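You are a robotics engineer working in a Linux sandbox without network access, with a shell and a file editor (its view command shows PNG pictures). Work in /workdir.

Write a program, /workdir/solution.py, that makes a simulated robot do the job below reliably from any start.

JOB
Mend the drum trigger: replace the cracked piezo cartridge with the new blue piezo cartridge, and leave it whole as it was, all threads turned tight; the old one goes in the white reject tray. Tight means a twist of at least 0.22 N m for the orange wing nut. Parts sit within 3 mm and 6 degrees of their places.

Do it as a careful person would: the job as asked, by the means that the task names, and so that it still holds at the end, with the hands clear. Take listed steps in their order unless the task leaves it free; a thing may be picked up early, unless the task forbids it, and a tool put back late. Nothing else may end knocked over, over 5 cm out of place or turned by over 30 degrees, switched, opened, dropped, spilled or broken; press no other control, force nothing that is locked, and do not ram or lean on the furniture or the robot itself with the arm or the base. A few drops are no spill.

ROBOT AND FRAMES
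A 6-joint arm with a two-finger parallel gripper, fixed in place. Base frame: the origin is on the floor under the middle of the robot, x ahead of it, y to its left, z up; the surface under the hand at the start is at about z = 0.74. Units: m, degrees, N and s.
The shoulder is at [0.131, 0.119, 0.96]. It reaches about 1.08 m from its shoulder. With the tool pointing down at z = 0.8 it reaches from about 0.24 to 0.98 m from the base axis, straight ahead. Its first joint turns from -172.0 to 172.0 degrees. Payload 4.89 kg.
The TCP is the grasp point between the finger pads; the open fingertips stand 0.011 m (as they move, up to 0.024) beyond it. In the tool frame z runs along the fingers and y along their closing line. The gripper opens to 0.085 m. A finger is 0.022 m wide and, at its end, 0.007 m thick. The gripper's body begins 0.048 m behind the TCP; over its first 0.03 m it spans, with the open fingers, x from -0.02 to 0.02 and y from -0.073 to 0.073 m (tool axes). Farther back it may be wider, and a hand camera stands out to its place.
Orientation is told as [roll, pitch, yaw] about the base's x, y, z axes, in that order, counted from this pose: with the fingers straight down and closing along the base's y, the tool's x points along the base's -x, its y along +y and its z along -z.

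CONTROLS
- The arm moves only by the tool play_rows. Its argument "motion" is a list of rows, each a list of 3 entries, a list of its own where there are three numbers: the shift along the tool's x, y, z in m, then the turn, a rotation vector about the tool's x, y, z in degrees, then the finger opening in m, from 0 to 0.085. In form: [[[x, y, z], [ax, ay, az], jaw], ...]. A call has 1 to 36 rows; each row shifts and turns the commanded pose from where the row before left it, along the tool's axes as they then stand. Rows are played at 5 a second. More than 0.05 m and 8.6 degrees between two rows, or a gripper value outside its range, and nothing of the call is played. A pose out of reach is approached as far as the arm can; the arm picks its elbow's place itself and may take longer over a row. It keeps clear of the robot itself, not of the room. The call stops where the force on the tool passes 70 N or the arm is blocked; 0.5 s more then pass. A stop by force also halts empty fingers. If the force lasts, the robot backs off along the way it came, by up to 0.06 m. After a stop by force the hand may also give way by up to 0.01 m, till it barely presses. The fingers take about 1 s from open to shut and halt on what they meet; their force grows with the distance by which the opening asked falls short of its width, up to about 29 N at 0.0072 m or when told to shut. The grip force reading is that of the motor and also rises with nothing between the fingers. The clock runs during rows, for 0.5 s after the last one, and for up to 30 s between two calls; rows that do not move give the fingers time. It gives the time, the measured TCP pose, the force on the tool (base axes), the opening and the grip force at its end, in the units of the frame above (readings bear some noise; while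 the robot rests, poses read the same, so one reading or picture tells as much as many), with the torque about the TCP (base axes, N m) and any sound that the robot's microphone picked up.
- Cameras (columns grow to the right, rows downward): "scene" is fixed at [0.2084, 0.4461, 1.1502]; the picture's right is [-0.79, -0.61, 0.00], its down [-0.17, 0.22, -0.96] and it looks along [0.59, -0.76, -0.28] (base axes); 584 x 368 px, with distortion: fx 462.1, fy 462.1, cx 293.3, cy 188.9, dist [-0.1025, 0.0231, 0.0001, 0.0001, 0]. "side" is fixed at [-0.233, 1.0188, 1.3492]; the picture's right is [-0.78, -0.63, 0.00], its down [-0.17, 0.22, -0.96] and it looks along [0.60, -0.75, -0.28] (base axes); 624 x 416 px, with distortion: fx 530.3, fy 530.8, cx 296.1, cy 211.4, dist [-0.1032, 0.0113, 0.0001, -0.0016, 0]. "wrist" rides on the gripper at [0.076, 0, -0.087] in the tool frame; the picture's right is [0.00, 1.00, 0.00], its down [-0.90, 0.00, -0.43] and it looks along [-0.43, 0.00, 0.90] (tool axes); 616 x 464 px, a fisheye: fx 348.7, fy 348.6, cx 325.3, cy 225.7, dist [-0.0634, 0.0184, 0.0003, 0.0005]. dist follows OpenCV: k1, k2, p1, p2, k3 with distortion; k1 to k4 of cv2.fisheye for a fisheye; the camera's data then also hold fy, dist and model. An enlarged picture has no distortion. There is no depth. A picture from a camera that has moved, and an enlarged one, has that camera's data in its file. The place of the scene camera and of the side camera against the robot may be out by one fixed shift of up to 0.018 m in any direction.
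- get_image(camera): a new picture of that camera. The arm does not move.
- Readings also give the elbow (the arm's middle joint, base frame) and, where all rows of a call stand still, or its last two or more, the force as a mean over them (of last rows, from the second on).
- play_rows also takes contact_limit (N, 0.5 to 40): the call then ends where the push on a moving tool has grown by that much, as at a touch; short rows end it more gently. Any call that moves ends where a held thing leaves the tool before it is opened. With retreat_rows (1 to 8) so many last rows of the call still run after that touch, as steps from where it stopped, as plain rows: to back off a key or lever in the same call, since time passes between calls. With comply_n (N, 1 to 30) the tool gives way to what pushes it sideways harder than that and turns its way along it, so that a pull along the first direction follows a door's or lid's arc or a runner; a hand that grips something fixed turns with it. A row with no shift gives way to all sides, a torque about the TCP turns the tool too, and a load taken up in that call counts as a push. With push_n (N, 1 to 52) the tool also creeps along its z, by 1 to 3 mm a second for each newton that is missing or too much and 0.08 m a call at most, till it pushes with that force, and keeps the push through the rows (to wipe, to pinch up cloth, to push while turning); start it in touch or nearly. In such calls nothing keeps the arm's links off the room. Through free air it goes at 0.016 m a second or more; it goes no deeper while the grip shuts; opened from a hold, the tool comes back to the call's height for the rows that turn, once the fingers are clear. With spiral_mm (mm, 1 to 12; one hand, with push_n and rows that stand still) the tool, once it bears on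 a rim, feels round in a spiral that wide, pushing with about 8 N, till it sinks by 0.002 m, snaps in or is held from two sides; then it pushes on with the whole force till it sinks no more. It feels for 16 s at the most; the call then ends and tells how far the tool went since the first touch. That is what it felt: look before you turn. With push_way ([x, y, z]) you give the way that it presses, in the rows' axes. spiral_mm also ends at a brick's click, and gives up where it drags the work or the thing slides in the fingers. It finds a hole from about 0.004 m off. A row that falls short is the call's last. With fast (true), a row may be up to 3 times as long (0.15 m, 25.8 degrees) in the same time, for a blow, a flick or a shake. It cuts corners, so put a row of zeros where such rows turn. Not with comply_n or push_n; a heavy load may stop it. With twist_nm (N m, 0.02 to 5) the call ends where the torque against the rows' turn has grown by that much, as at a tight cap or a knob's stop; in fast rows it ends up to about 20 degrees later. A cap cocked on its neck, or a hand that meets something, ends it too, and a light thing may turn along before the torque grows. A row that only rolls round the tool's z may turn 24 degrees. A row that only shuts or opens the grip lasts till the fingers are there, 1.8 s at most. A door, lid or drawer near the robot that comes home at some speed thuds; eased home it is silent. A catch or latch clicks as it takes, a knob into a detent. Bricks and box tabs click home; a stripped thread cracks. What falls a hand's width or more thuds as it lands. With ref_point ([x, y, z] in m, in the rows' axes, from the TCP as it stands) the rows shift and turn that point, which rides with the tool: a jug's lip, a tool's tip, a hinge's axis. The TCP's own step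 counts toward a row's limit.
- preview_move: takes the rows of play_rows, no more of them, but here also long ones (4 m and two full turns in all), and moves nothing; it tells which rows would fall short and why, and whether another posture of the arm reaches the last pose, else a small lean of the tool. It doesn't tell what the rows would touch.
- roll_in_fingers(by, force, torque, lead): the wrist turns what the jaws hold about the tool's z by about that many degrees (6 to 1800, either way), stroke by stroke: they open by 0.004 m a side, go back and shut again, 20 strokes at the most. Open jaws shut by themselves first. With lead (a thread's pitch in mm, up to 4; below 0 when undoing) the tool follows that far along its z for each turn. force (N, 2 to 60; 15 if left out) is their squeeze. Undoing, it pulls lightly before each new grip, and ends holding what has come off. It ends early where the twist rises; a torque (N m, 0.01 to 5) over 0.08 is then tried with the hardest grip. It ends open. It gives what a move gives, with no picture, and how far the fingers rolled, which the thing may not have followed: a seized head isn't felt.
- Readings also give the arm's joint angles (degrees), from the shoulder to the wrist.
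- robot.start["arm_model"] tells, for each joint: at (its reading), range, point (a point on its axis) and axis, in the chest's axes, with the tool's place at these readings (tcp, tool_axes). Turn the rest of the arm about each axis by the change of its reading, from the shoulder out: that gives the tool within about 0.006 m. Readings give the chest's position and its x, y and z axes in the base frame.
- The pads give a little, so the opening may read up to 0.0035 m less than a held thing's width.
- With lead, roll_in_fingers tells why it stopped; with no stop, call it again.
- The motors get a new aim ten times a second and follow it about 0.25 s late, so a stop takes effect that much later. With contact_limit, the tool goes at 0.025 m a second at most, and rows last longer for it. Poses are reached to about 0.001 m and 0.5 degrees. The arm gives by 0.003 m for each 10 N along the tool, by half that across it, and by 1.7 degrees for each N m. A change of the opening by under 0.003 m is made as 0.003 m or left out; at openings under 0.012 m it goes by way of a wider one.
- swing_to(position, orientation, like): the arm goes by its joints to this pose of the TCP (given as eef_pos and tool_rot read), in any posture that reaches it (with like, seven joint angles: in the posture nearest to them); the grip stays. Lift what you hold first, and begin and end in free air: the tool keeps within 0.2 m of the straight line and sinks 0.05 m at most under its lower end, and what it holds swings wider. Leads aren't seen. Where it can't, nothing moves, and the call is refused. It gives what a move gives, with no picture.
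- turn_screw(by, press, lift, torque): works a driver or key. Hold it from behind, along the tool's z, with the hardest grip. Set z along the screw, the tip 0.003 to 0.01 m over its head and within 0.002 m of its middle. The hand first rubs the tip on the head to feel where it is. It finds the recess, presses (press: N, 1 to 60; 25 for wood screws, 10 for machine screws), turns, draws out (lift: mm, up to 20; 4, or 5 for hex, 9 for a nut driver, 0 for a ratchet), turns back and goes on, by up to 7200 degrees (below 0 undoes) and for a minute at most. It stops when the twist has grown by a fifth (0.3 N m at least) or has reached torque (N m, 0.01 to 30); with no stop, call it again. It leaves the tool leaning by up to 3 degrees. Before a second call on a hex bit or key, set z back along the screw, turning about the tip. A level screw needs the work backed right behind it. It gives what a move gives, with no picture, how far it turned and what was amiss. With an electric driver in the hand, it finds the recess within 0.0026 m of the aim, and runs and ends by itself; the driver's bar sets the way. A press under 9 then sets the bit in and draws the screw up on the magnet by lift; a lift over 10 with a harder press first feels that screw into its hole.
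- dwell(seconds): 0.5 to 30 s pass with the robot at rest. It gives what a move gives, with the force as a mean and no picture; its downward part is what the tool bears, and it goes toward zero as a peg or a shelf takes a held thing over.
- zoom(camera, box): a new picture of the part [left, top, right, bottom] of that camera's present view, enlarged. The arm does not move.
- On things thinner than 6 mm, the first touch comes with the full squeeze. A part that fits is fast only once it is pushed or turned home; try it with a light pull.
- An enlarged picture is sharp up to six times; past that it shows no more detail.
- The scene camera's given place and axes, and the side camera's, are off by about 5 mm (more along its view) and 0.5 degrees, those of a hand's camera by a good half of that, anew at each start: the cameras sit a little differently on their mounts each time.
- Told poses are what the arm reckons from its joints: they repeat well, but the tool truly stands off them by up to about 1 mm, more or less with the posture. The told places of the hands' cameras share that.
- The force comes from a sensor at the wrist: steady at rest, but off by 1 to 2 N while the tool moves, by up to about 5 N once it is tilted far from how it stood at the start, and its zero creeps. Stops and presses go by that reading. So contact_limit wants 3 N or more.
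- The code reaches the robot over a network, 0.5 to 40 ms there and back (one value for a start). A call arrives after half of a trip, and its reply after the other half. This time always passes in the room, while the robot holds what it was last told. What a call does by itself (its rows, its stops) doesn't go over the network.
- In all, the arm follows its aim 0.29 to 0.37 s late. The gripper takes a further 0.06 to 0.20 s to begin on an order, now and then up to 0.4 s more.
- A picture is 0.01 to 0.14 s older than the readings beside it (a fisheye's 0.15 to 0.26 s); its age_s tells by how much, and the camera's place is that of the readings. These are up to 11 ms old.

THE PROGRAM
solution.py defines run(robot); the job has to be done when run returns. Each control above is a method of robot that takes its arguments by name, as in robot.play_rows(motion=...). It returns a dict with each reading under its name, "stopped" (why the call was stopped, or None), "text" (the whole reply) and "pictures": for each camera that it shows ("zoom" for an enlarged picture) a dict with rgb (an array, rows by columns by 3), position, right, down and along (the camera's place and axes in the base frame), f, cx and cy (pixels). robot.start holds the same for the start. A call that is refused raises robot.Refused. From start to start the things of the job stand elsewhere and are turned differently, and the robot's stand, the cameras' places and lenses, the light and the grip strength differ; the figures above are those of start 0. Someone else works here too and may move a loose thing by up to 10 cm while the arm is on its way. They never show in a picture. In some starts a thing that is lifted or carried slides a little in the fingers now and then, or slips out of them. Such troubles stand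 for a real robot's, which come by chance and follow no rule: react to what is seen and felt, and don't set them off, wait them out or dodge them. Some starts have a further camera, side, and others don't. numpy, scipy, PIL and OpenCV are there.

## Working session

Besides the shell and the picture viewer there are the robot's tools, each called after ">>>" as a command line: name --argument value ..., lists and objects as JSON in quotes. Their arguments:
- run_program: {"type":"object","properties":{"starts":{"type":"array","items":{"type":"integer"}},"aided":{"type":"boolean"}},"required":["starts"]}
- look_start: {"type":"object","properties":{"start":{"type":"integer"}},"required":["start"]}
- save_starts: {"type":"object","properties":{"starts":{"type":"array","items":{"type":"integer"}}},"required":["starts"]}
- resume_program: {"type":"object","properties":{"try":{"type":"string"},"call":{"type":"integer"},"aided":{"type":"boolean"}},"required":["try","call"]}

Start 0 reads:
time: 0.0
eef_pos: [0.6013, -0.1659, 1.1168]
tool_rot: [0.0, 0.0, 0.1]
force: [0.0, 0.0, 0.0]
wrist_torque: [0.0, 0.0, 0.0]
width: 0.0852
grip_force: 0.0
joint angles: [-30.7, 8.0, 0.0, 85.2, 93.2, 90.1, -30.8]
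elbow: [0.114, -0.0241, 1.3812]
chest position: [-0.0001, -0.0001, 0.9603]
chest axes: [[1.0, 0.0004, 0.0], [-0.0004, 1.0, 0.0], [0.0, 0.0, 1.0]]
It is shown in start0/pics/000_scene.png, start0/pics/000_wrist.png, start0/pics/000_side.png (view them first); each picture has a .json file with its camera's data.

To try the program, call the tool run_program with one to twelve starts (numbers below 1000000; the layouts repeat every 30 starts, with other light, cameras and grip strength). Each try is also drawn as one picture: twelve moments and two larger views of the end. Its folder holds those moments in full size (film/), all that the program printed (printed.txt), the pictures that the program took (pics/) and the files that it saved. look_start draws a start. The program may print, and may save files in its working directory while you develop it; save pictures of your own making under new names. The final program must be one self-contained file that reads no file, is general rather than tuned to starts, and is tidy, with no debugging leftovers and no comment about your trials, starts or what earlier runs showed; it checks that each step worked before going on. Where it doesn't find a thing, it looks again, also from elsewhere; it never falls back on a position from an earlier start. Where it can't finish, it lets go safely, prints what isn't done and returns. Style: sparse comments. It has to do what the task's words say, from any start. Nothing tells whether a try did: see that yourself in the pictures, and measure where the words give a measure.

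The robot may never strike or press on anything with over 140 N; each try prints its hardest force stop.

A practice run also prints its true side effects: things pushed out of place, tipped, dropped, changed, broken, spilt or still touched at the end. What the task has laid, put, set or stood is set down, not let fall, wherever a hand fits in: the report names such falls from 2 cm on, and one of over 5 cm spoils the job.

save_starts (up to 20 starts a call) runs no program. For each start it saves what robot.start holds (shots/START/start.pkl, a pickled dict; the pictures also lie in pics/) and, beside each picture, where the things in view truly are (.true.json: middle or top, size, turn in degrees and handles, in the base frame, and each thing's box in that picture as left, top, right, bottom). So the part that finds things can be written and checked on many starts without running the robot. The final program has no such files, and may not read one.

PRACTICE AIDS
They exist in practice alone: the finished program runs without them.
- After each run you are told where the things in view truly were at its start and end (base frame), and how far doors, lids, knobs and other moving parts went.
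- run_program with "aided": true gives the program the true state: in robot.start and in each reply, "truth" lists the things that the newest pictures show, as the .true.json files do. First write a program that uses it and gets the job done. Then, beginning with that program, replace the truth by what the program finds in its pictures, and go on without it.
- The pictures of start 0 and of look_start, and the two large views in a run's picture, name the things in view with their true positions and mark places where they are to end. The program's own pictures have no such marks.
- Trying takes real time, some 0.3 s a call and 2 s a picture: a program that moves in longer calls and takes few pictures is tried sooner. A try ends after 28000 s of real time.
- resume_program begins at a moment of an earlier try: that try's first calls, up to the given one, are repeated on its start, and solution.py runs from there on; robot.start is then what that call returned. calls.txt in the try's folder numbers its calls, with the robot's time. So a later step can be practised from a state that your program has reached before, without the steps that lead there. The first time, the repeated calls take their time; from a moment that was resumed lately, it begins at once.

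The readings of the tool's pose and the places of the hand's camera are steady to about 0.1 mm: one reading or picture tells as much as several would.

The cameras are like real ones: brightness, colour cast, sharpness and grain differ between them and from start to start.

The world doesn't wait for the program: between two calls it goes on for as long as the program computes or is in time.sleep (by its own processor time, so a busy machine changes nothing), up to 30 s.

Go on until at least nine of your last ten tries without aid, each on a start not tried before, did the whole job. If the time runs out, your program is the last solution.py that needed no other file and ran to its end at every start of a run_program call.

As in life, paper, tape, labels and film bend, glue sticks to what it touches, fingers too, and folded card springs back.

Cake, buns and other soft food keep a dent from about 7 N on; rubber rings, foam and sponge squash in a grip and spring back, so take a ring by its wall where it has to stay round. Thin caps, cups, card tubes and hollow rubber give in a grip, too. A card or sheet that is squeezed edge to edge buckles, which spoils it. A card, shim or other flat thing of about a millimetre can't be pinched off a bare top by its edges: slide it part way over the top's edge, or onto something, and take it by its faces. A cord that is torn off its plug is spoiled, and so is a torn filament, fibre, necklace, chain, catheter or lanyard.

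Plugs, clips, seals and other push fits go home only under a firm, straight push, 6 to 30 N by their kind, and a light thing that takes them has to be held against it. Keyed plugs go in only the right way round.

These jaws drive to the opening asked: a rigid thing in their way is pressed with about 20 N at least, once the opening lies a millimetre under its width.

```bash
cd /workdir && ls -laR . | head -50 && cat start0/pics/*.json
```

```text
.:
total 16
drwxr-xr-x  4 agent agent 4096 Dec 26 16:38 .
drwxr-xr-x 22 root  root  4096 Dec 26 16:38 ..
drwxr-xr-x  2 agent agent 4096 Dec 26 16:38 pics
drwxr-xr-x  3 agent agent 4096 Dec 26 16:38 start0

./pics:
total 8
drwxr-xr-x 2 agent agent 4096 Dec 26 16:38 .
drwxr-xr-x 4 agent agent 4096 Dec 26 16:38 ..

./start0:
total 12
drwxr-xr-x 3 agent agent 4096 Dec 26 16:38 .
drwxr-xr-x 4 agent agent 4096 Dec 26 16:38 ..
drwxr-xr-x 2 agent agent 4096 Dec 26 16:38 pics

./start0/pics:
total 1004
drwxr-xr-x 2 agent agent   4096 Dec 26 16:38 .
drwxr-xr-x 3 agent agent   4096 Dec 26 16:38 ..
-rw-r--r-- 1 agent agent    277 Jan  1  1970 000_scene.json
-rw-r--r-- 1 agent agent 317014 Jan  1  1970 000_scene.png
-rw-r--r-- 1 agent agent    278 Jan  1  1970 000_side.json
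-rw-r--r-- 1 agent agent 352065 Jan  1  1970 000_side.png
-rw-r--r-- 1 agent agent    272 Jan  1  1970 000_wrist.json
-rw-r--r-- 1 agent agent 333736 Jan  1  1970 000_wrist.png
{"position": [0.2084, 0.4461, 1.1502], "right": [-0.7895, -0.6137, 0.0], "down": [-0.1747, 0.2248, -0.9586], "along": [0.5883, -0.7569, -0.2847], "f": 462.1, "cx": 293.3, "cy": 188.9, "fy": 462.1, "dist": [-0.1025, 0.0231, 0.0001, 0.0001, 0], "model": "radial", "age_s": 0.026}{"position": [-0.233, 1.0188, 1.3492], "right": [-0.7797, -0.6262, 0.0], "down": [-0.1733, 0.2158, -0.9609], "along": [0.6017, -0.7492, -0.2768], "f": 530.3, "cx": 296.1, "cy": 211.4, "fy": 530.8, "dist": [-0.1032, 0.0113, 0.0001, -0.0016, 0], "model": "radial", "age_s": 0.037}{"position": [0.5256, -0.166, 1.2033], "right": [-0.001, 1.0, -0.0012], "down": [0.9027, 0.0014, 0.4301], "along": [0.4301, -0.0007, -0.9027], "f": 348.7, "cx": 325.3, "cy": 225.7, "fy": 348.6, "dist": [-0.0634, 0.0184, 0.0003, 0.0005], "model": "fisheye", "age_s": 0.221}
```

View /workdir/start0/pics/000_scene.png

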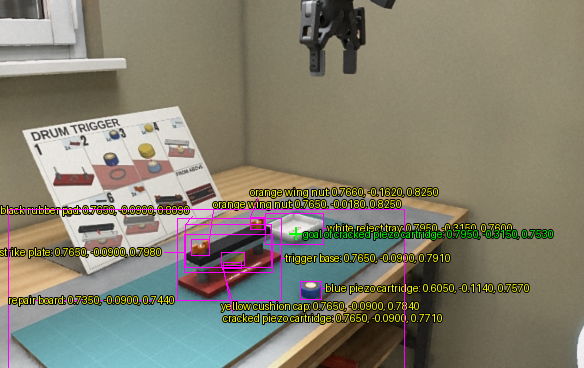

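View /workdir/start0/pics/000_wrist.png

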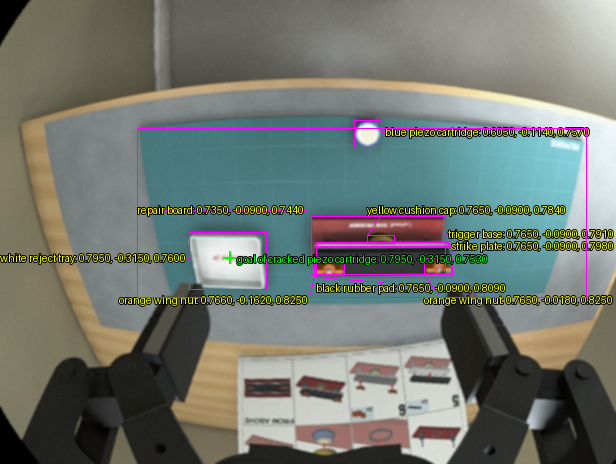

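View /workdir/start0/pics/000_side.png

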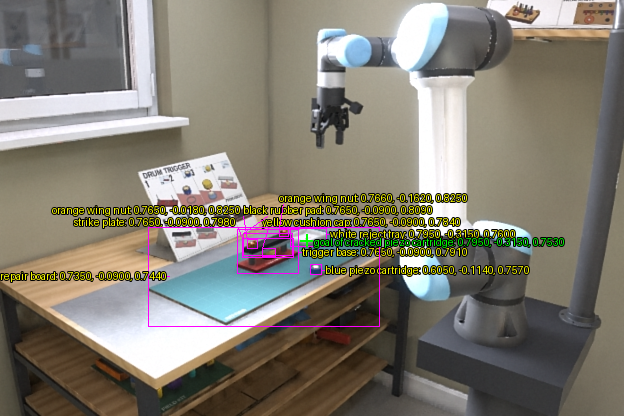

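>>> save_starts --starts '[0,1,2,3,4,5,6,7,8,9,10,11,12,13,14,15,16,17,18,19]'

```text
shots/0: start.pkl, pics/000_scene.true.json, pics/000_wrist.true.json, pics/000_side.true.json
shots/1: start.pkl, pics/000_scene.true.json, pics/000_wrist.true.json, pics/000_side.true.json
shots/2: start.pkl, pics/000_scene.true.json, pics/000_wrist.true.json, pics/000_side.true.json
shots/3: start.pkl, pics/000_scene.true.json, pics/000_wrist.true.json, pics/000_side.true.json
shots/4: start.pkl, pics/000_scene.true.json, pics/000_wrist.true.json, pics/000_side.true.json
shots/5: start.pkl, pics/000_scene.true.json, pics/000_wrist.true.json, pics/000_side.true.json
shots/6: start.pkl, pics/000_scene.true.json, pics/000_wrist.true.json, pics/000_side.true.json
shots/7: start.pkl, pics/000_scene.true.json, pics/000_wrist.true.json, pics/000_side.true.json
shots/8: start.pkl, pics/000_scene.true.json, pics/000_wrist.true.json, pics/000_side.true.json
shots/9: start.pkl, pics/000_scene.true.json, pics/000_wrist.true.json, pics/000_side.true.json
shots/10: start.pkl, pics/000_scene.true.json, pics/000_wrist.true.json, pics/000_side.true.json
shots/11: start.pkl, pics/000_scene.true.json, pics/000_wrist.true.json, pics/000_side.true.json
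shots/12: start.pkl, pics/000_scene.true.json, pics/000_wrist.true.json, pics/000_side.true.json
shots/13: start.pkl, pics/000_scene.true.json, pics/000_wrist.true.json, pics/000_side.true.json
shots/14: start.pkl, pics/000_scene.true.json, pics/000_wrist.true.json, pics/000_side.true.json
shots/15: start.pkl, pics/000_scene.true.json, pics/000_wrist.true.json, pics/000_side.true.json
shots/16: start.pkl, pics/000_scene.true.json, pics/000_wrist.true.json, pics/000_side.true.json
shots/17: start.pkl, pics/000_scene.true.json, pics/000_wrist.true.json, pics/000_side.true.json
shots/18: start.pkl, pics/000_scene.true.json, pics/000_wrist.true.json, pics/000_side.true.json
shots/19: start.pkl, pics/000_scene.true.json, pics/000_wrist.true.json, pics/000_side.true.json
```

```bash
cd /workdir && ls shots/0 shots/0/* && cat shots/0/pics/*wrist*.true.json; nproc; free -g; python -c "import cv2,scipy,numpy,sys;print(cv2.__version__,scipy.__version__,numpy.__version__,sys.version)"; pip list 2>/dev/null
```

```text
shots/0/start.pkl

shots/0:
pics
start.pkl

shots/0/pics:
000_scene.json
000_scene.png
000_scene.true.json
000_side.json
000_side.png
000_side.true.json
000_wrist.json
000_wrist.png
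000_wrist.true.json
{"time_s": 0.0, "things": [{"name": "blue piezo cartridge", "centre": [0.605, -0.114, 0.757], "size": [0.034, 0.034, 0.017], "yaw": 25.0, "tilt": 0, "foot_top_z": [0.749, 0.766], "box": [354, 120, 381, 147]}, {"name": "yellow cushion cap", "centre": [0.765, -0.09, 0.784], "size": [0.044, 0.044, 0.018], "yaw": -90.0, "tilt": 0, "foot_top_z": [0.775, 0.793], "box": [367, 235, 394, 243]}, {"name": "strike plate", "centre": [0.765, -0.09, 0.798], "size": [0.18, 0.044, 0.008], "yaw": -90.0, "tilt": 0, "foot_top_z": [0.794, 0.802], "box": [316, 242, 448, 247]}, {"name": "black rubber pad", "centre": [0.765, -0.09, 0.809], "size": [0.18, 0.036, 0.014], "yaw": -90.0, "tilt": 0, "foot_top_z": [0.802, 0.816], "box": [316, 246, 451, 277]}, {"name": "orange wing nut", "centre": [0.765, -0.018, 0.825], "size": [0.036, 0.016, 0.018], "yaw": -90.0, "tilt": 0, "foot_top_z": [0.816, 0.834], "box": [424, 258, 452, 274]}, {"name": "orange wing nut", "centre": [0.766, -0.162, 0.825], "size": [0.036, 0.016, 0.018], "yaw": -90.0, "tilt": 0, "foot_top_z": [0.816, 0.834], "box": [314, 260, 344, 275]}, {"name": "cracked piezo cartridge", "centre": [0.765, -0.09, 0.771], "size": [0.034, 0.034, 0.017], "yaw": -90.0, "tilt": 0, "foot_top_z": [0.763, 0.78]}, {"name": "scrap", "top": [0.795, -0.315, 0.753], "size": [0.104, 0.084], "yaw": -90.0}, {"name": "trigger base", "centre": [0.765, -0.09, 0.791], "size": [0.192, 0.08, 0.084], "yaw": -90.0, "tilt": 0, "foot_top_z": [0.749, 0.833], "box": [311, 216, 445, 274]}, {"name": "repair board", "centre": [0.735, -0.09, 0.744], "size": [0.7, 0.3, 0.009], "yaw": -90.0, "tilt": 0, "foot_top_z": [0.74, 0.749], "box": [137, 128, 586, 297]}, {"name": "white reject tray", "centre": [0.795, -0.315, 0.76], "size": [0.11, 0.09, 0.022], "yaw": -90.0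, "tilt": 0, "foot_top_z": [0.749, 0.771], "box": [189, 232, 266, 289]}]}2
               total        used        free      shared  buff/cache   available
Mem:               3           0           3           0           0           3
Swap:              0           0           0
4.12.0 1.16.1 2.3.5 3.13.15 (main, Aug  5 2026, 12:25:43) [GCC 15.3.0]
```

```bash
cd /workdir && cat > tools_list.py <<'E'
import json,pickle,glob,sys
for s in map(int,sys.argv[1:]):
    st=pickle.load(open(f'shots/{s}/start.pkl','rb'))
    th={}
    for f in glob.glob(f'shots/{s}/pics/*.true.json'):
        for t in json.load(open(f))['things']:
            th[(t['name'],tuple(t.get('centre',t.get('top'))))]=t
    print('==',s,st['eef_pos'],st['tool_rot'],list(st['pictures']))
    for k in sorted(th):
        t=th[k];print('   ',k[0].ljust(26),k[1],t['size'],t['yaw'])
E
python tools_list.py 0 1 2 3 4 5 6 7; python -c "
import pickle
st=pickle.load(open('shots/0/start.pkl','rb'))
for k,v in st.items():
    if k!='pictures': print(k,v)
print({k:(v if k!='rgb' else v.shape) for k,v in st['pictures']['wrist'].items()})
"
```

```text
== 0 [0.6013, -0.1659, 1.1168] [0.0, 0.0, 0.1] ['scene', 'wrist', 'side']
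    black rubber pad           (0.765, -0.09, 0.809) [0.18, 0.036, 0.014] -90.0
    blue piezo cartridge       (0.605, -0.114, 0.757) [0.034, 0.034, 0.017] 25.0
    cracked piezo cartridge    (0.765, -0.09, 0.771) [0.034, 0.034, 0.017] -90.0
    orange wing nut            (0.765, -0.018, 0.825) [0.036, 0.016, 0.018] -90.0
    orange wing nut            (0.766, -0.162, 0.825) [0.036, 0.016, 0.018] -90.0
    repair board               (0.735, -0.09, 0.744) [0.7, 0.3, 0.009] -90.0
    scrap                      (0.795, -0.315, 0.753) [0.104, 0.084] -90.0
    strike plate               (0.765, -0.09, 0.798) [0.18, 0.044, 0.008] -90.0
    trigger base               (0.765, -0.09, 0.791) [0.192, 0.08, 0.084] -90.0
    white reject tray          (0.795, -0.315, 0.76) [0.11, 0.09, 0.022] -90.0
    yellow cushion cap         (0.765, -0.09, 0.784) [0.044, 0.044, 0.018] -90.0
== 1 [0.4457, -0.3731, 1.0922] [0.0, -0.1, 0.0] ['scene', 'wrist', 'side']
    black rubber pad           (0.615, -0.04, 0.809) [0.18, 0.036, 0.014] -90.0
    blue piezo cartridge       (0.503, -0.277, 0.757) [0.034, 0.034, 0.017] -51.0
    cracked piezo cartridge    (0.615, -0.04, 0.771) [0.034, 0.034, 0.017] -90.0
    orange wing nut            (0.615, 0.032, 0.825) [0.036, 0.016, 0.018] -90.0
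    orange wing nut            (0.616, -0.112, 0.825) [0.036, 0.016, 0.018] -90.0
    scrap                      (0.645, -0.265, 0.753) [0.104, 0.084] -90.0
    strike plate               (0.615, -0.04, 0.798) [0.18, 0.044, 0.008] -90.0
    white reject tray          (0.645, -0.265, 0.76) [0.11, 0.09, 0.022] -90.0
    yellow cushion cap         (0.615, -0.04, 0.784) [0.044, 0.044, 0.018] -90.0
== 2 [0.5606, -0.0112, 1.0548] [0.0, 0.0, 0.0] ['scene', 'wrist', 'side']
    black rubber pad           (0.765, 0.01, 0.809) [0.18, 0.036, 0.014] -90.0
    blue piezo cartridge       (0.579, -0.188, 0.755) [0.034, 0.034, 0.017] 54.0
    cracked piezo cartridge    (0.765, 0.01, 0.771) [0.034, 0.034, 0.017] -90.0
    orange wing nut            (0.765, -0.062, 0.825) [0.036, 0.016, 0.018] -90.0
    orange wing nut            (0.765, 0.082, 0.825) [0.036, 0.016, 0.018] -90.0
    repair board               (0.735, 0.01, 0.744) [0.7, 0.3, 0.009] -90.0
    scrap                      (0.795, -0.215, 0.753) [0.104, 0.084] -90.0
    strike plate               (0.765, 0.01, 0.798) [0.18, 0.044, 0.008] -90.0
    trigger base               (0.765, 0.01, 0.791) [0.192, 0.08, 0.084] -90.0
    white reject tray          (0.795, -0.215, 0.76) [0.11, 0.09, 0.022] -90.0
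    yellow cushion cap         (0.765, 0.01, 0.784) [0.044, 0.044, 0.018] -90.0
== 3 [0.5611, 0.2382, 1.0369] [0.0, 0.0, 0.0] ['scene', 'wrist', 'side']
    black rubber pad           (0.715, -0.09, 0.809) [0.18, 0.036, 0.014] -90.0
    blue piezo cartridge       (0.551, -0.206, 0.757) [0.034, 0.034, 0.017] 124.0
    cracked piezo cartridge    (0.715, -0.09, 0.771) [0.034, 0.034, 0.017] -90.0
    orange wing nut            (0.715, -0.162, 0.825) [0.036, 0.016, 0.018] -90.0
    orange wing nut            (0.715, -0.018, 0.825) [0.036, 0.016, 0.018] -90.0
    scrap                      (0.745, -0.315, 0.753) [0.104, 0.084] -90.0
    strike plate               (0.715, -0.09, 0.798) [0.18, 0.044, 0.008] -90.0
    yellow cushion cap         (0.715, -0.09, 0.784) [0.044, 0.044, 0.018] -90.0
== 4 [0.6025, 0.1461, 1.1028] [0.0, -0.1, 0.0] ['scene', 'wrist', 'side']
    black rubber pad           (0.765, 0.06, 0.809) [0.18, 0.036, 0.014] -90.0
    blue piezo cartridge       (0.578, -0.035, 0.755) [0.034, 0.034, 0.017] -137.0
    cracked piezo cartridge    (0.765, 0.06, 0.771) [0.034, 0.034, 0.017] -90.0
    orange wing nut            (0.764, 0.132, 0.825) [0.036, 0.016, 0.018] -90.0
    orange wing nut            (0.765, -0.012, 0.825) [0.036, 0.016, 0.018] -90.0
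    repair board               (0.735, 0.06, 0.744) [0.7, 0.3, 0.009] -90.0
    scrap                      (0.673, -0.184, 0.753) [0.104, 0.084] -18.0
    strike plate               (0.765, 0.06, 0.798) [0.18, 0.044, 0.008] -90.0
    trigger base               (0.765, 0.06, 0.791) [0.192, 0.08, 0.084] -90.0
    yellow cushion cap         (0.765, 0.06, 0.784) [0.044, 0.044, 0.018] -90.0
== 5 [0.3662, -0.4926, 1.0258] [0.0, 0.0, 0.0] ['scene', 'wrist', 'side']
    black rubber pad           (0.765, -0.09, 0.809) [0.18, 0.036, 0.014] -90.0
    blue piezo cartridge       (0.58, -0.274, 0.756) [0.034, 0.034, 0.017] -117.0
    orange wing nut            (0.765, -0.162, 0.825) [0.036, 0.016, 0.018] -90.0
    orange wing nut            (0.765, -0.018, 0.825) [0.036, 0.016, 0.018] -90.0
    scrap                      (0.795, -0.315, 0.753) [0.104, 0.084] -90.0
    strike plate               (0.765, -0.09, 0.798) [0.18, 0.044, 0.008] -90.0
== 6 [0.5526, -0.0952, 1.106] [0.0, 0.0, 0.1] ['scene', 'wrist', 'side']
    black rubber pad           (0.715, -0.04, 0.809) [0.18, 0.036, 0.014] -90.0
    blue piezo cartridge       (0.641, -0.237, 0.757) [0.034, 0.034, 0.017] -173.0
    cracked piezo cartridge    (0.715, -0.04, 0.771) [0.034, 0.034, 0.017] -90.0
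    orange wing nut            (0.715, 0.032, 0.825) [0.036, 0.016, 0.018] -90.0
    orange wing nut            (0.716, -0.112, 0.825) [0.036, 0.016, 0.018] -90.0
    repair board               (0.685, -0.04, 0.744) [0.7, 0.3, 0.009] -90.0
    scrap                      (0.745, -0.265, 0.753) [0.104, 0.084] -90.0
    strike plate               (0.715, -0.04, 0.798) [0.18, 0.044, 0.008] -90.0
    trigger base               (0.715, -0.04, 0.791) [0.192, 0.08, 0.084] -90.0
    white reject tray          (0.745, -0.265, 0.76) [0.11, 0.09, 0.022] -90.0
    yellow cushion cap         (0.715, -0.04, 0.784) [0.044, 0.044, 0.018] -90.0
== 7 [0.4603, -0.3197, 1.0965] [0.0, 0.0, 0.0] ['scene', 'wrist', 'side']
    black rubber pad           (0.715, -0.09, 0.809) [0.18, 0.036, 0.014] -90.0
    blue piezo cartridge       (0.561, -0.21, 0.757) [0.034, 0.034, 0.017] 19.0
    cracked piezo cartridge    (0.715, -0.09, 0.771) [0.034, 0.034, 0.017] -90.0
    orange wing nut            (0.715, -0.018, 0.825) [0.036, 0.016, 0.018] -90.0
    orange wing nut            (0.716, -0.162, 0.825) [0.036, 0.016, 0.018] -90.0
    scrap                      (0.745, -0.315, 0.753) [0.104, 0.084] -90.0
    strike plate               (0.715, -0.09, 0.798) [0.18, 0.044, 0.008] -90.0
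    white reject tray          (0.745, -0.315, 0.76) [0.11, 0.09, 0.022] -90.0
    yellow cushion cap         (0.715, -0.09, 0.784) [0.044, 0.044, 0.018] -90.0
stopped None
text time: 0.0
eef_pos: [0.6013, -0.1659, 1.1168]
tool_rot: [0.0, 0.0, 0.1]
force: [0.0, 0.0, 0.0]
wrist_torque: [0.0, 0.0, 0.0]
width: 0.0852
grip_force: 0.0
joint angles: [-30.7, 8.0, 0.0, 85.2, 93.2, 90.1, -30.8]
elbow: [0.114, -0.0241, 1.3812]
chest position: [-0.0001, -0.0001, 0.9603]
chest axes: [[1.0, 0.0004, 0.0], [-0.0004, 1.0, 0.0], [0.0, 0.0, 1.0]]
time 0.0
eef_pos [0.6013, -0.1659, 1.1168]
tool_rot [0.0, 0.0, 0.1]
force [0.0, 0.0, 0.0]
wrist_torque [0.0, 0.0, 0.0]
width 0.0852
grip_force 0.0
joint angles [-30.7, 8.0, 0.0, 85.2, 93.2, 90.1, -30.8]
elbow [0.114, -0.0241, 1.3812]
chest position [-0.0001, -0.0001, 0.9603]
chest axes [[1.0, 0.0004, 0.0], [-0.0004, 1.0, 0.0], [0.0, 0.0, 1.0]]
arm_model {'at': [-30.74, 7.98, 0.0, 85.25, 93.21, 90.05, -30.79], 'range': [[-170.0, 170.0], [-95.0, 112.0], [0.0, 0.0], [2.0, 164.0], [-66.0, 273.0], [-170.0, 170.0], [-175.0, 175.0]], 'point': [[0.06, 0.0, 0.0], [0.1305, 0.1186, 0.0], [0.1305, 0.1186, 0.0], [0.1143, -0.0242, 0.4209], [0.4507, -0.2242, 0.3988], [0.5156, -0.1151, 0.3988], [0.6015, -0.1663, 0.2987]], 'axis': [[0.0, 0.0, 1.0], [0.5112, 0.8595, 0.0], [0.0, 0.0, 0.0], [0.5112, 0.8595, 0.0], [-0.5112, -0.8595, 0.0], [-0.8595, 0.5112, 0.0004], [-0.0008, -0.0006, -1.0]], 'slides': [False, False, False, False, False, False, False], 'tcp': [0.6013, -0.1663, 0.1567], 'tool_axes': [[-1.0, -0.0008, 0.0008], [-0.0008, 1.0, -0.0006], [-0.0008, -0.0006, -1.0]]}
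{'position': array([ 0.5256, -0.166 ,  1.2033]), 'right': array([-0.001 ,  1.    , -0.0012]), 'down': array([0.9027, 0.0014, 0.4301]), 'along': array([ 4.301e-01, -7.000e-04, -9.027e-01]), 'f': 348.7, 'cx': 325.3, 'cy': 225.7, 'fy': 348.6, 'dist': array([-0.0634,  0.0184,  0.0003,  0.0005]), 'model': 'fisheye', 'age_s': 0.221, 'rgb': (464, 616, 3)}
```

```bash
cd /workdir && mkdir -p v && python -c "
import pickle,cv2,numpy as np
for cam,sz in (('wrist',(462,348)),('scene',(467,294))):
  ims=[]
  for s in range(20):
    st=pickle.load(open(f'shots/{s}/start.pkl','rb'))
    im=cv2.resize(st['pictures'][cam]['rgb'],sz,interpolation=cv2.INTER_AREA)
    cv2.putText(im,str(s),(5,20),0,0.7,(255,255,0),2)
    ims.append(im)
  M=np.vstack([np.hstack(ims[i*4:i*4+4]) for i in range(5)])
  cv2.imwrite(f'v/all_{cam}.png',M[...,::-1])
"
```

```text
(no output)
```

View /workdir/v/all_wrist.png

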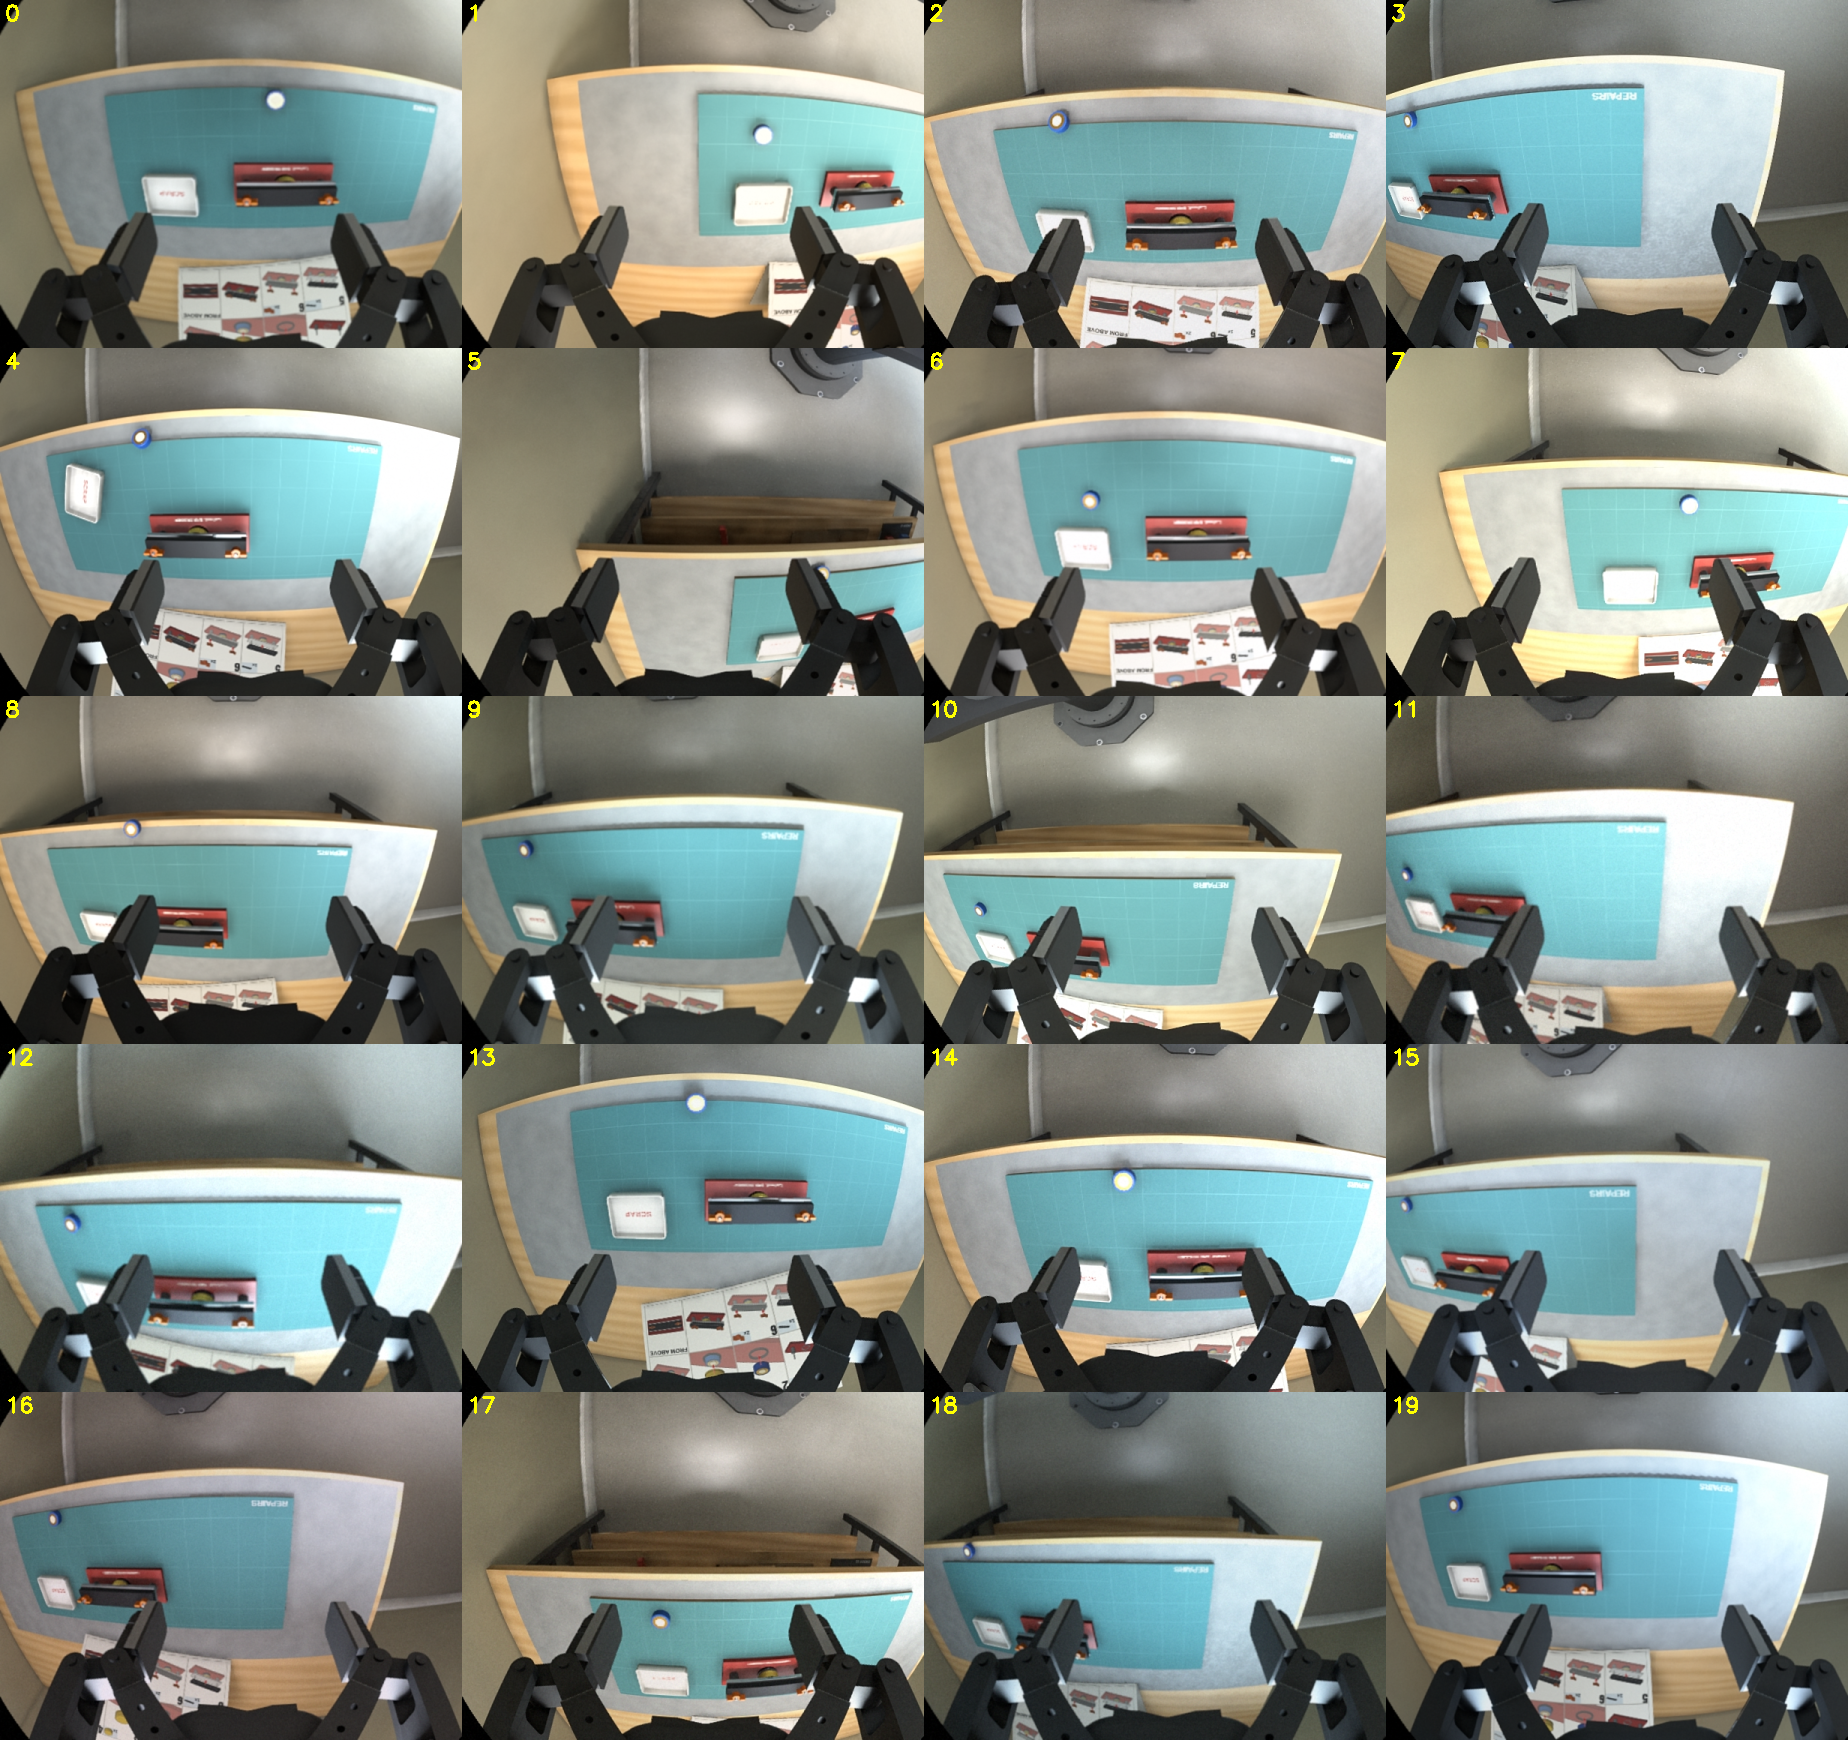

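View /workdir/v/all_scene.png

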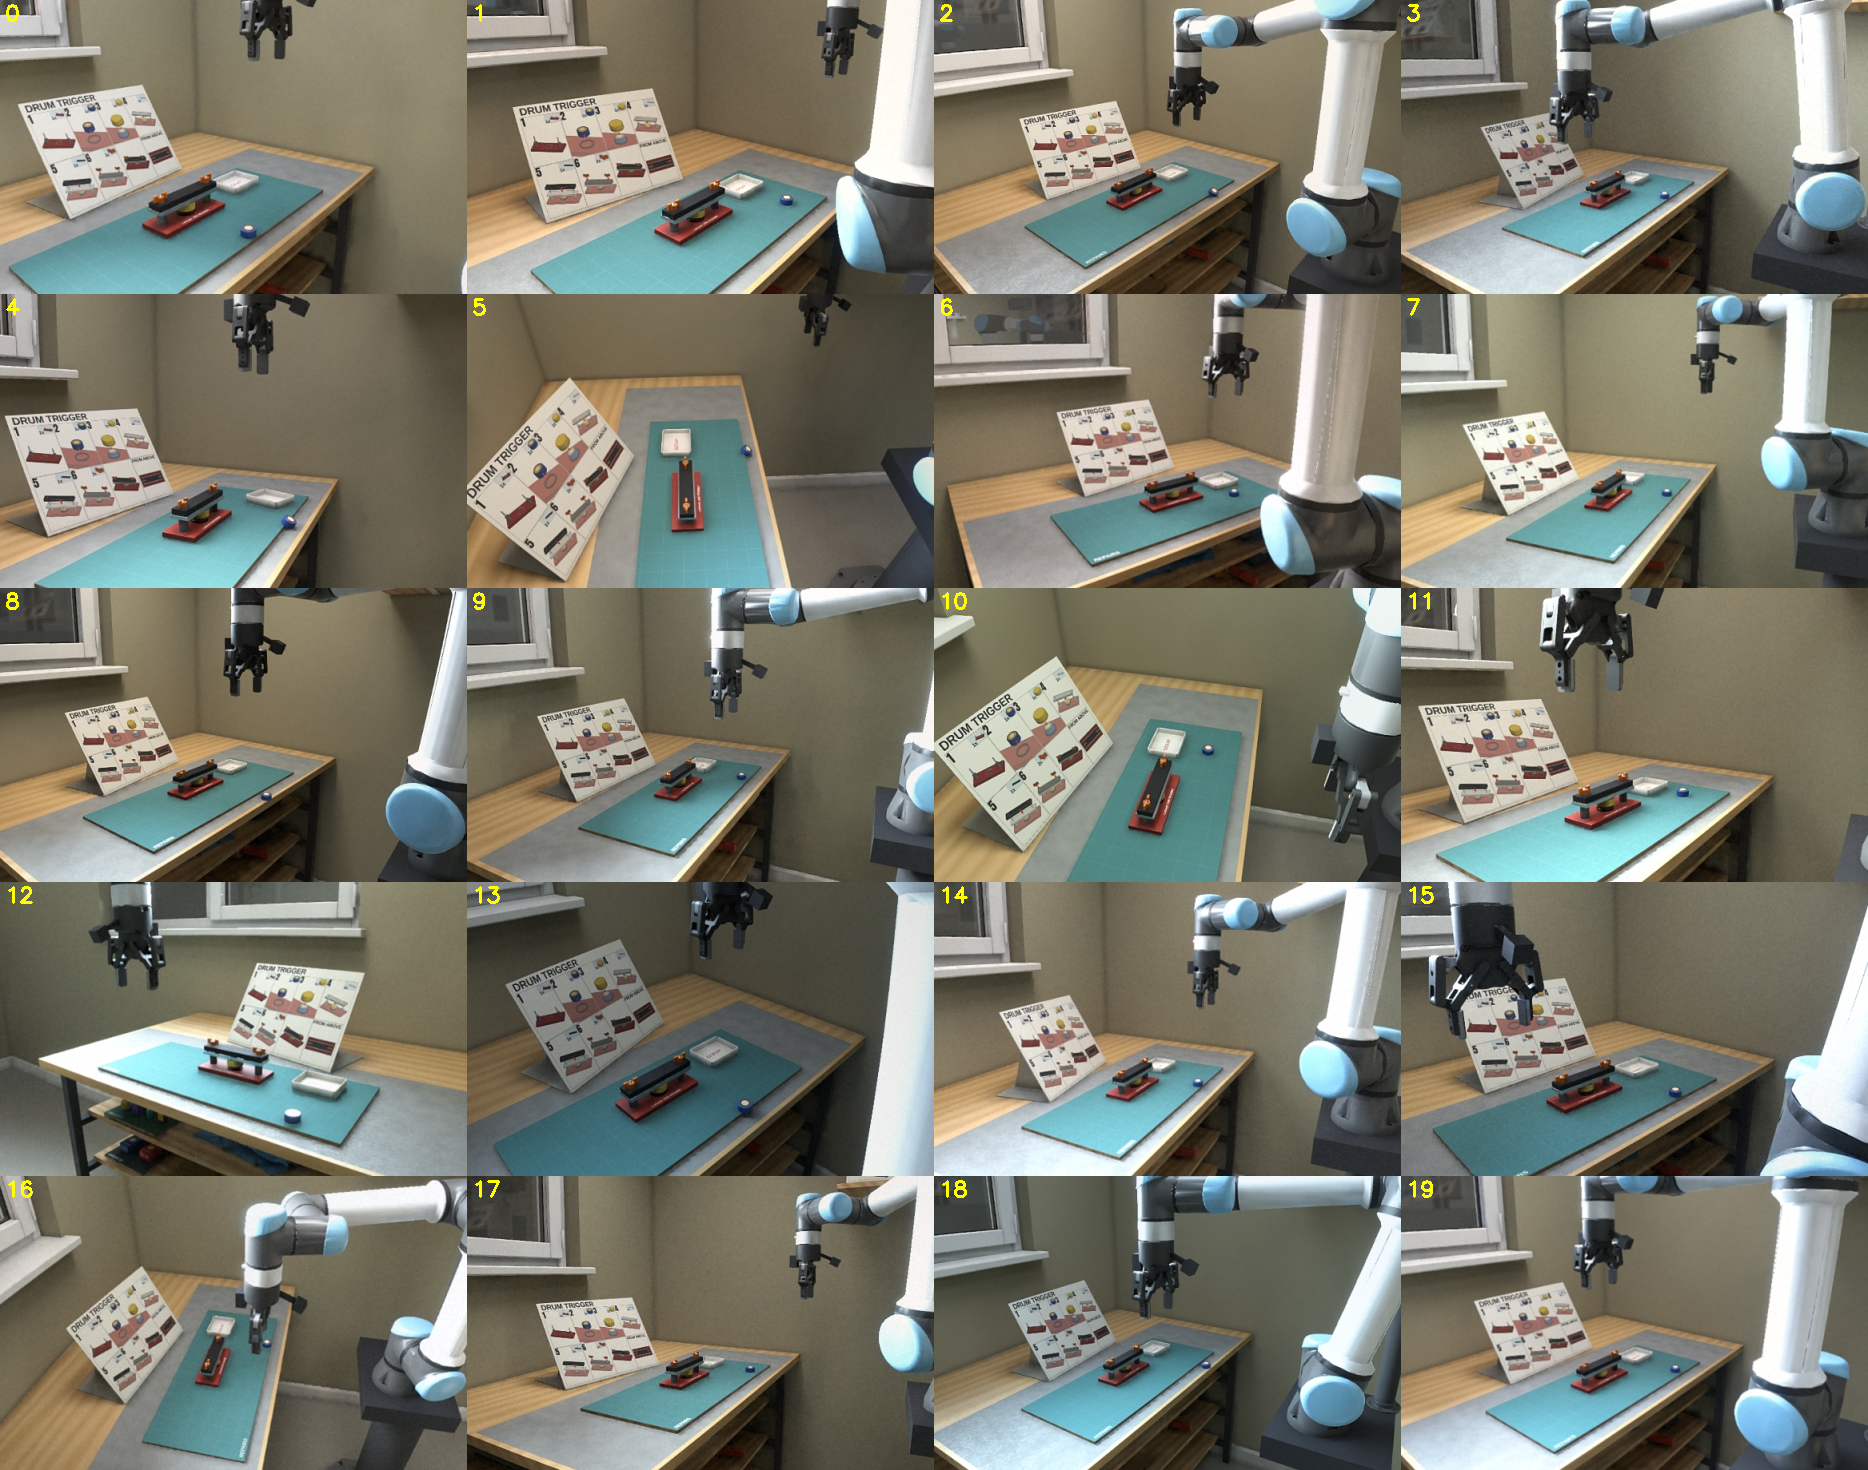

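```bash
cd /workdir && cat > tools_list2.py <<'E'
import json,pickle,glob,sys
for s in map(int,sys.argv[1:]):
    st=pickle.load(open(f'shots/{s}/start.pkl','rb'))
    th={}
    for f in glob.glob(f'shots/{s}/pics/*.true.json'):
        for t in json.load(open(f))['things']:
            th[t['name']]=t
    b=th.get('blue piezo cartridge');p=th.get('black rubber pad');r=th.get('scrap')
    print(s,st['eef_pos'],len(st['pictures']),'pad',p['centre'],p['yaw'],'blue',b and (b['centre'],b['tilt'],b['foot_top_z']),'tray',r and (r['top'],r['yaw']))
E
python tools_list2.py $(seq 0 19)
cat > solution.py <<'E'
import numpy as np, cv2
from scipy.spatial.transform import Rotation as Rot
R0=np.diag([-1.,1,-1])
def toolR(rpy): return Rot.from_euler('xyz',rpy,degrees=True).as_matrix()@R0
def run(robot):
    st={'r':robot.start}
    def go(p,rpy,jaw=0.085):
        r=st['r'];P=np.array(r['eef_pos']);R=toolR(r['tool_rot']);R1=toolR(rpy)
        rv=Rot.from_matrix(R.T@R1).as_rotvec(degrees=True);d=np.array(p)-P
        n=int(max(1,np.ceil(np.linalg.norm(d)/0.03),np.ceil(np.linalg.norm(rv)/8)))
        rows=[]
        for i in range(n):
            rows.append([list(R.T@d/n),list(rv/n),jaw]);R=R@Rot.from_rotvec(rv/n,degrees=True).as_matrix()
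        st['r']=robot.play_rows(motion=rows);print(st['r']['text'],list(st['r']['pictures']))
    robot.zoom(camera='scene',box=[15,100,225,280])
    robot.zoom(camera='scene',box=[170,205,290,305])
    robot.zoom(camera='scene',box=[285,265,335,310])
    go([0.765,-0.09,0.95],[0,0,0]); robot.get_image(camera='wrist')
    go([0.765,-0.09,0.88],[0,0,0]); robot.get_image(camera='wrist')
    r=robot.zoom(camera='wrist',box=[130,130,330,330]);print(r['text'],{k:v for k,v in r['pictures']['zoom'].items() if k!='rgb'},r['pictures']['zoom']['rgb'].shape)
    go([0.70,-0.09,0.87],[0,-35,0]); robot.get_image(camera='wrist')
    robot.zoom(camera='wrist',box=[200,130,450,330])
    go([0.72,-0.09,0.98],[0,-50,0]); robot.get_image(camera='wrist')
    robot.zoom(camera='wrist',box=[130,60,500,330])
    go([0.605,-0.114,0.95],[0,0,0])
    go([0.605,-0.114,0.82],[0,0,0]); robot.get_image(camera='wrist')
    robot.zoom(camera='wrist',box=[250,150,400,300])
E
```

```text
0 [0.6013, -0.1659, 1.1168] 3 pad [0.765, -0.09, 0.809] -90.0 blue ([0.605, -0.114, 0.757], 0, [0.749, 0.766]) tray ([0.795, -0.315, 0.753], -90.0)
1 [0.4457, -0.3731, 1.0922] 3 pad [0.615, -0.04, 0.809] -90.0 blue ([0.503, -0.277, 0.757], 0, [0.749, 0.766]) tray ([0.645, -0.265, 0.753], -90.0)
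2 [0.5606, -0.0112, 1.0548] 3 pad [0.765, 0.01, 0.809] -90.0 blue ([0.579, -0.188, 0.755], 30, [0.736, 0.774]) tray ([0.795, -0.215, 0.753], -90.0)
3 [0.5611, 0.2382, 1.0369] 3 pad [0.715, -0.09, 0.809] -90.0 blue ([0.551, -0.206, 0.757], 0, [0.749, 0.766]) tray ([0.745, -0.315, 0.753], -90.0)
4 [0.6025, 0.1461, 1.1028] 3 pad [0.765, 0.06, 0.809] -90.0 blue ([0.578, -0.035, 0.755], 28, [0.736, 0.773]) tray ([0.673, -0.184, 0.753], -18.0)
5 [0.3662, -0.4926, 1.0258] 3 pad [0.765, -0.09, 0.809] -90.0 blue ([0.58, -0.274, 0.756], 33, [0.736, 0.776]) tray ([0.795, -0.315, 0.753], -90.0)
6 [0.5526, -0.0952, 1.106] 3 pad [0.715, -0.04, 0.809] -90.0 blue ([0.641, -0.237, 0.757], 0, [0.749, 0.766]) tray ([0.745, -0.265, 0.753], -90.0)
7 [0.4603, -0.3197, 1.0965] 3 pad [0.715, -0.09, 0.809] -90.0 blue ([0.561, -0.21, 0.757], 0, [0.749, 0.766]) tray ([0.745, -0.315, 0.753], -90.0)
8 [0.5291, 0.0382, 1.1132] 3 pad [0.815, -0.09, 0.809] -90.0 blue ([0.597, -0.177, 0.748], 0, [0.74, 0.757]) tray ([0.845, -0.315, 0.753], -90.0)
9 [0.5289, 0.1386, 1.0646] 3 pad [0.765, -0.04, 0.809] -90.0 blue ([0.611, -0.223, 0.757], 0, [0.749, 0.766]) tray ([0.795, -0.265, 0.753], -90.0)
10 [0.3414, 0.2889, 1.0672] 3 pad [0.665, 0.06, 0.809] -90.0 blue ([0.573, -0.166, 0.757], 0, [0.749, 0.766]) tray ([0.695, -0.165, 0.753], -90.0)
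11 [0.4461, 0.2538, 1.0572] 3 pad [0.665, -0.04, 0.809] -90.0 blue ([0.583, -0.28, 0.757], 0, [0.749, 0.766]) tray ([0.695, -0.265, 0.753], -90.0)
12 [0.5597, 0.0313, 1.0167] 3 pad [0.815, -0.04, 0.809] -90.0 blue ([0.667, -0.279, 0.757], 0, [0.749, 0.766]) tray ([0.845, -0.265, 0.753], -90.0)
13 [0.6077, -0.1861, 1.1118] 3 pad [0.715, -0.09, 0.809] -90.0 blue ([0.54, -0.2, 0.757], 0, [0.749, 0.766]) tray ([0.745, -0.315, 0.753], -90.0)
14 [0.5072, -0.1052, 1.0312] 3 pad [0.715, -0.04, 0.809] -90.0 blue ([0.549, -0.167, 0.757], 0, [0.749, 0.766]) tray ([0.745, -0.265, 0.753], -90.0)
15 [0.4204, 0.2479, 1.0556] 3 pad [0.665, -0.09, 0.809] -90.0 blue ([0.504, -0.263, 0.757], 0, [0.749, 0.766]) tray ([0.695, -0.315, 0.753], -90.0)
16 [0.4744, 0.2714, 1.1105] 3 pad [0.665, 0.01, 0.809] -90.0 blue ([0.502, -0.151, 0.757], 0, [0.749, 0.766]) tray ([0.695, -0.215, 0.753], -90.0)
17 [0.4594, -0.2221, 1.0354] 3 pad [0.815, -0.09, 0.809] -90.0 blue ([0.669, -0.302, 0.757], 0, [0.749, 0.766]) tray ([0.845, -0.315, 0.753], -90.0)
18 [0.3958, 0.2192, 1.0997] 3 pad [0.715, -0.04, 0.809] -90.0 blue ([0.504, -0.254, 0.748], 0, [0.74, 0.757]) tray ([0.745, -0.265, 0.753], -90.0)
19 [0.5562, 0.0662, 1.1164] 3 pad [0.715, -0.09, 0.809] -90.0 blue ([0.561, -0.307, 0.757], 0, [0.749, 0.766]) tray ([0.745, -0.315, 0.753], -90.0)
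```

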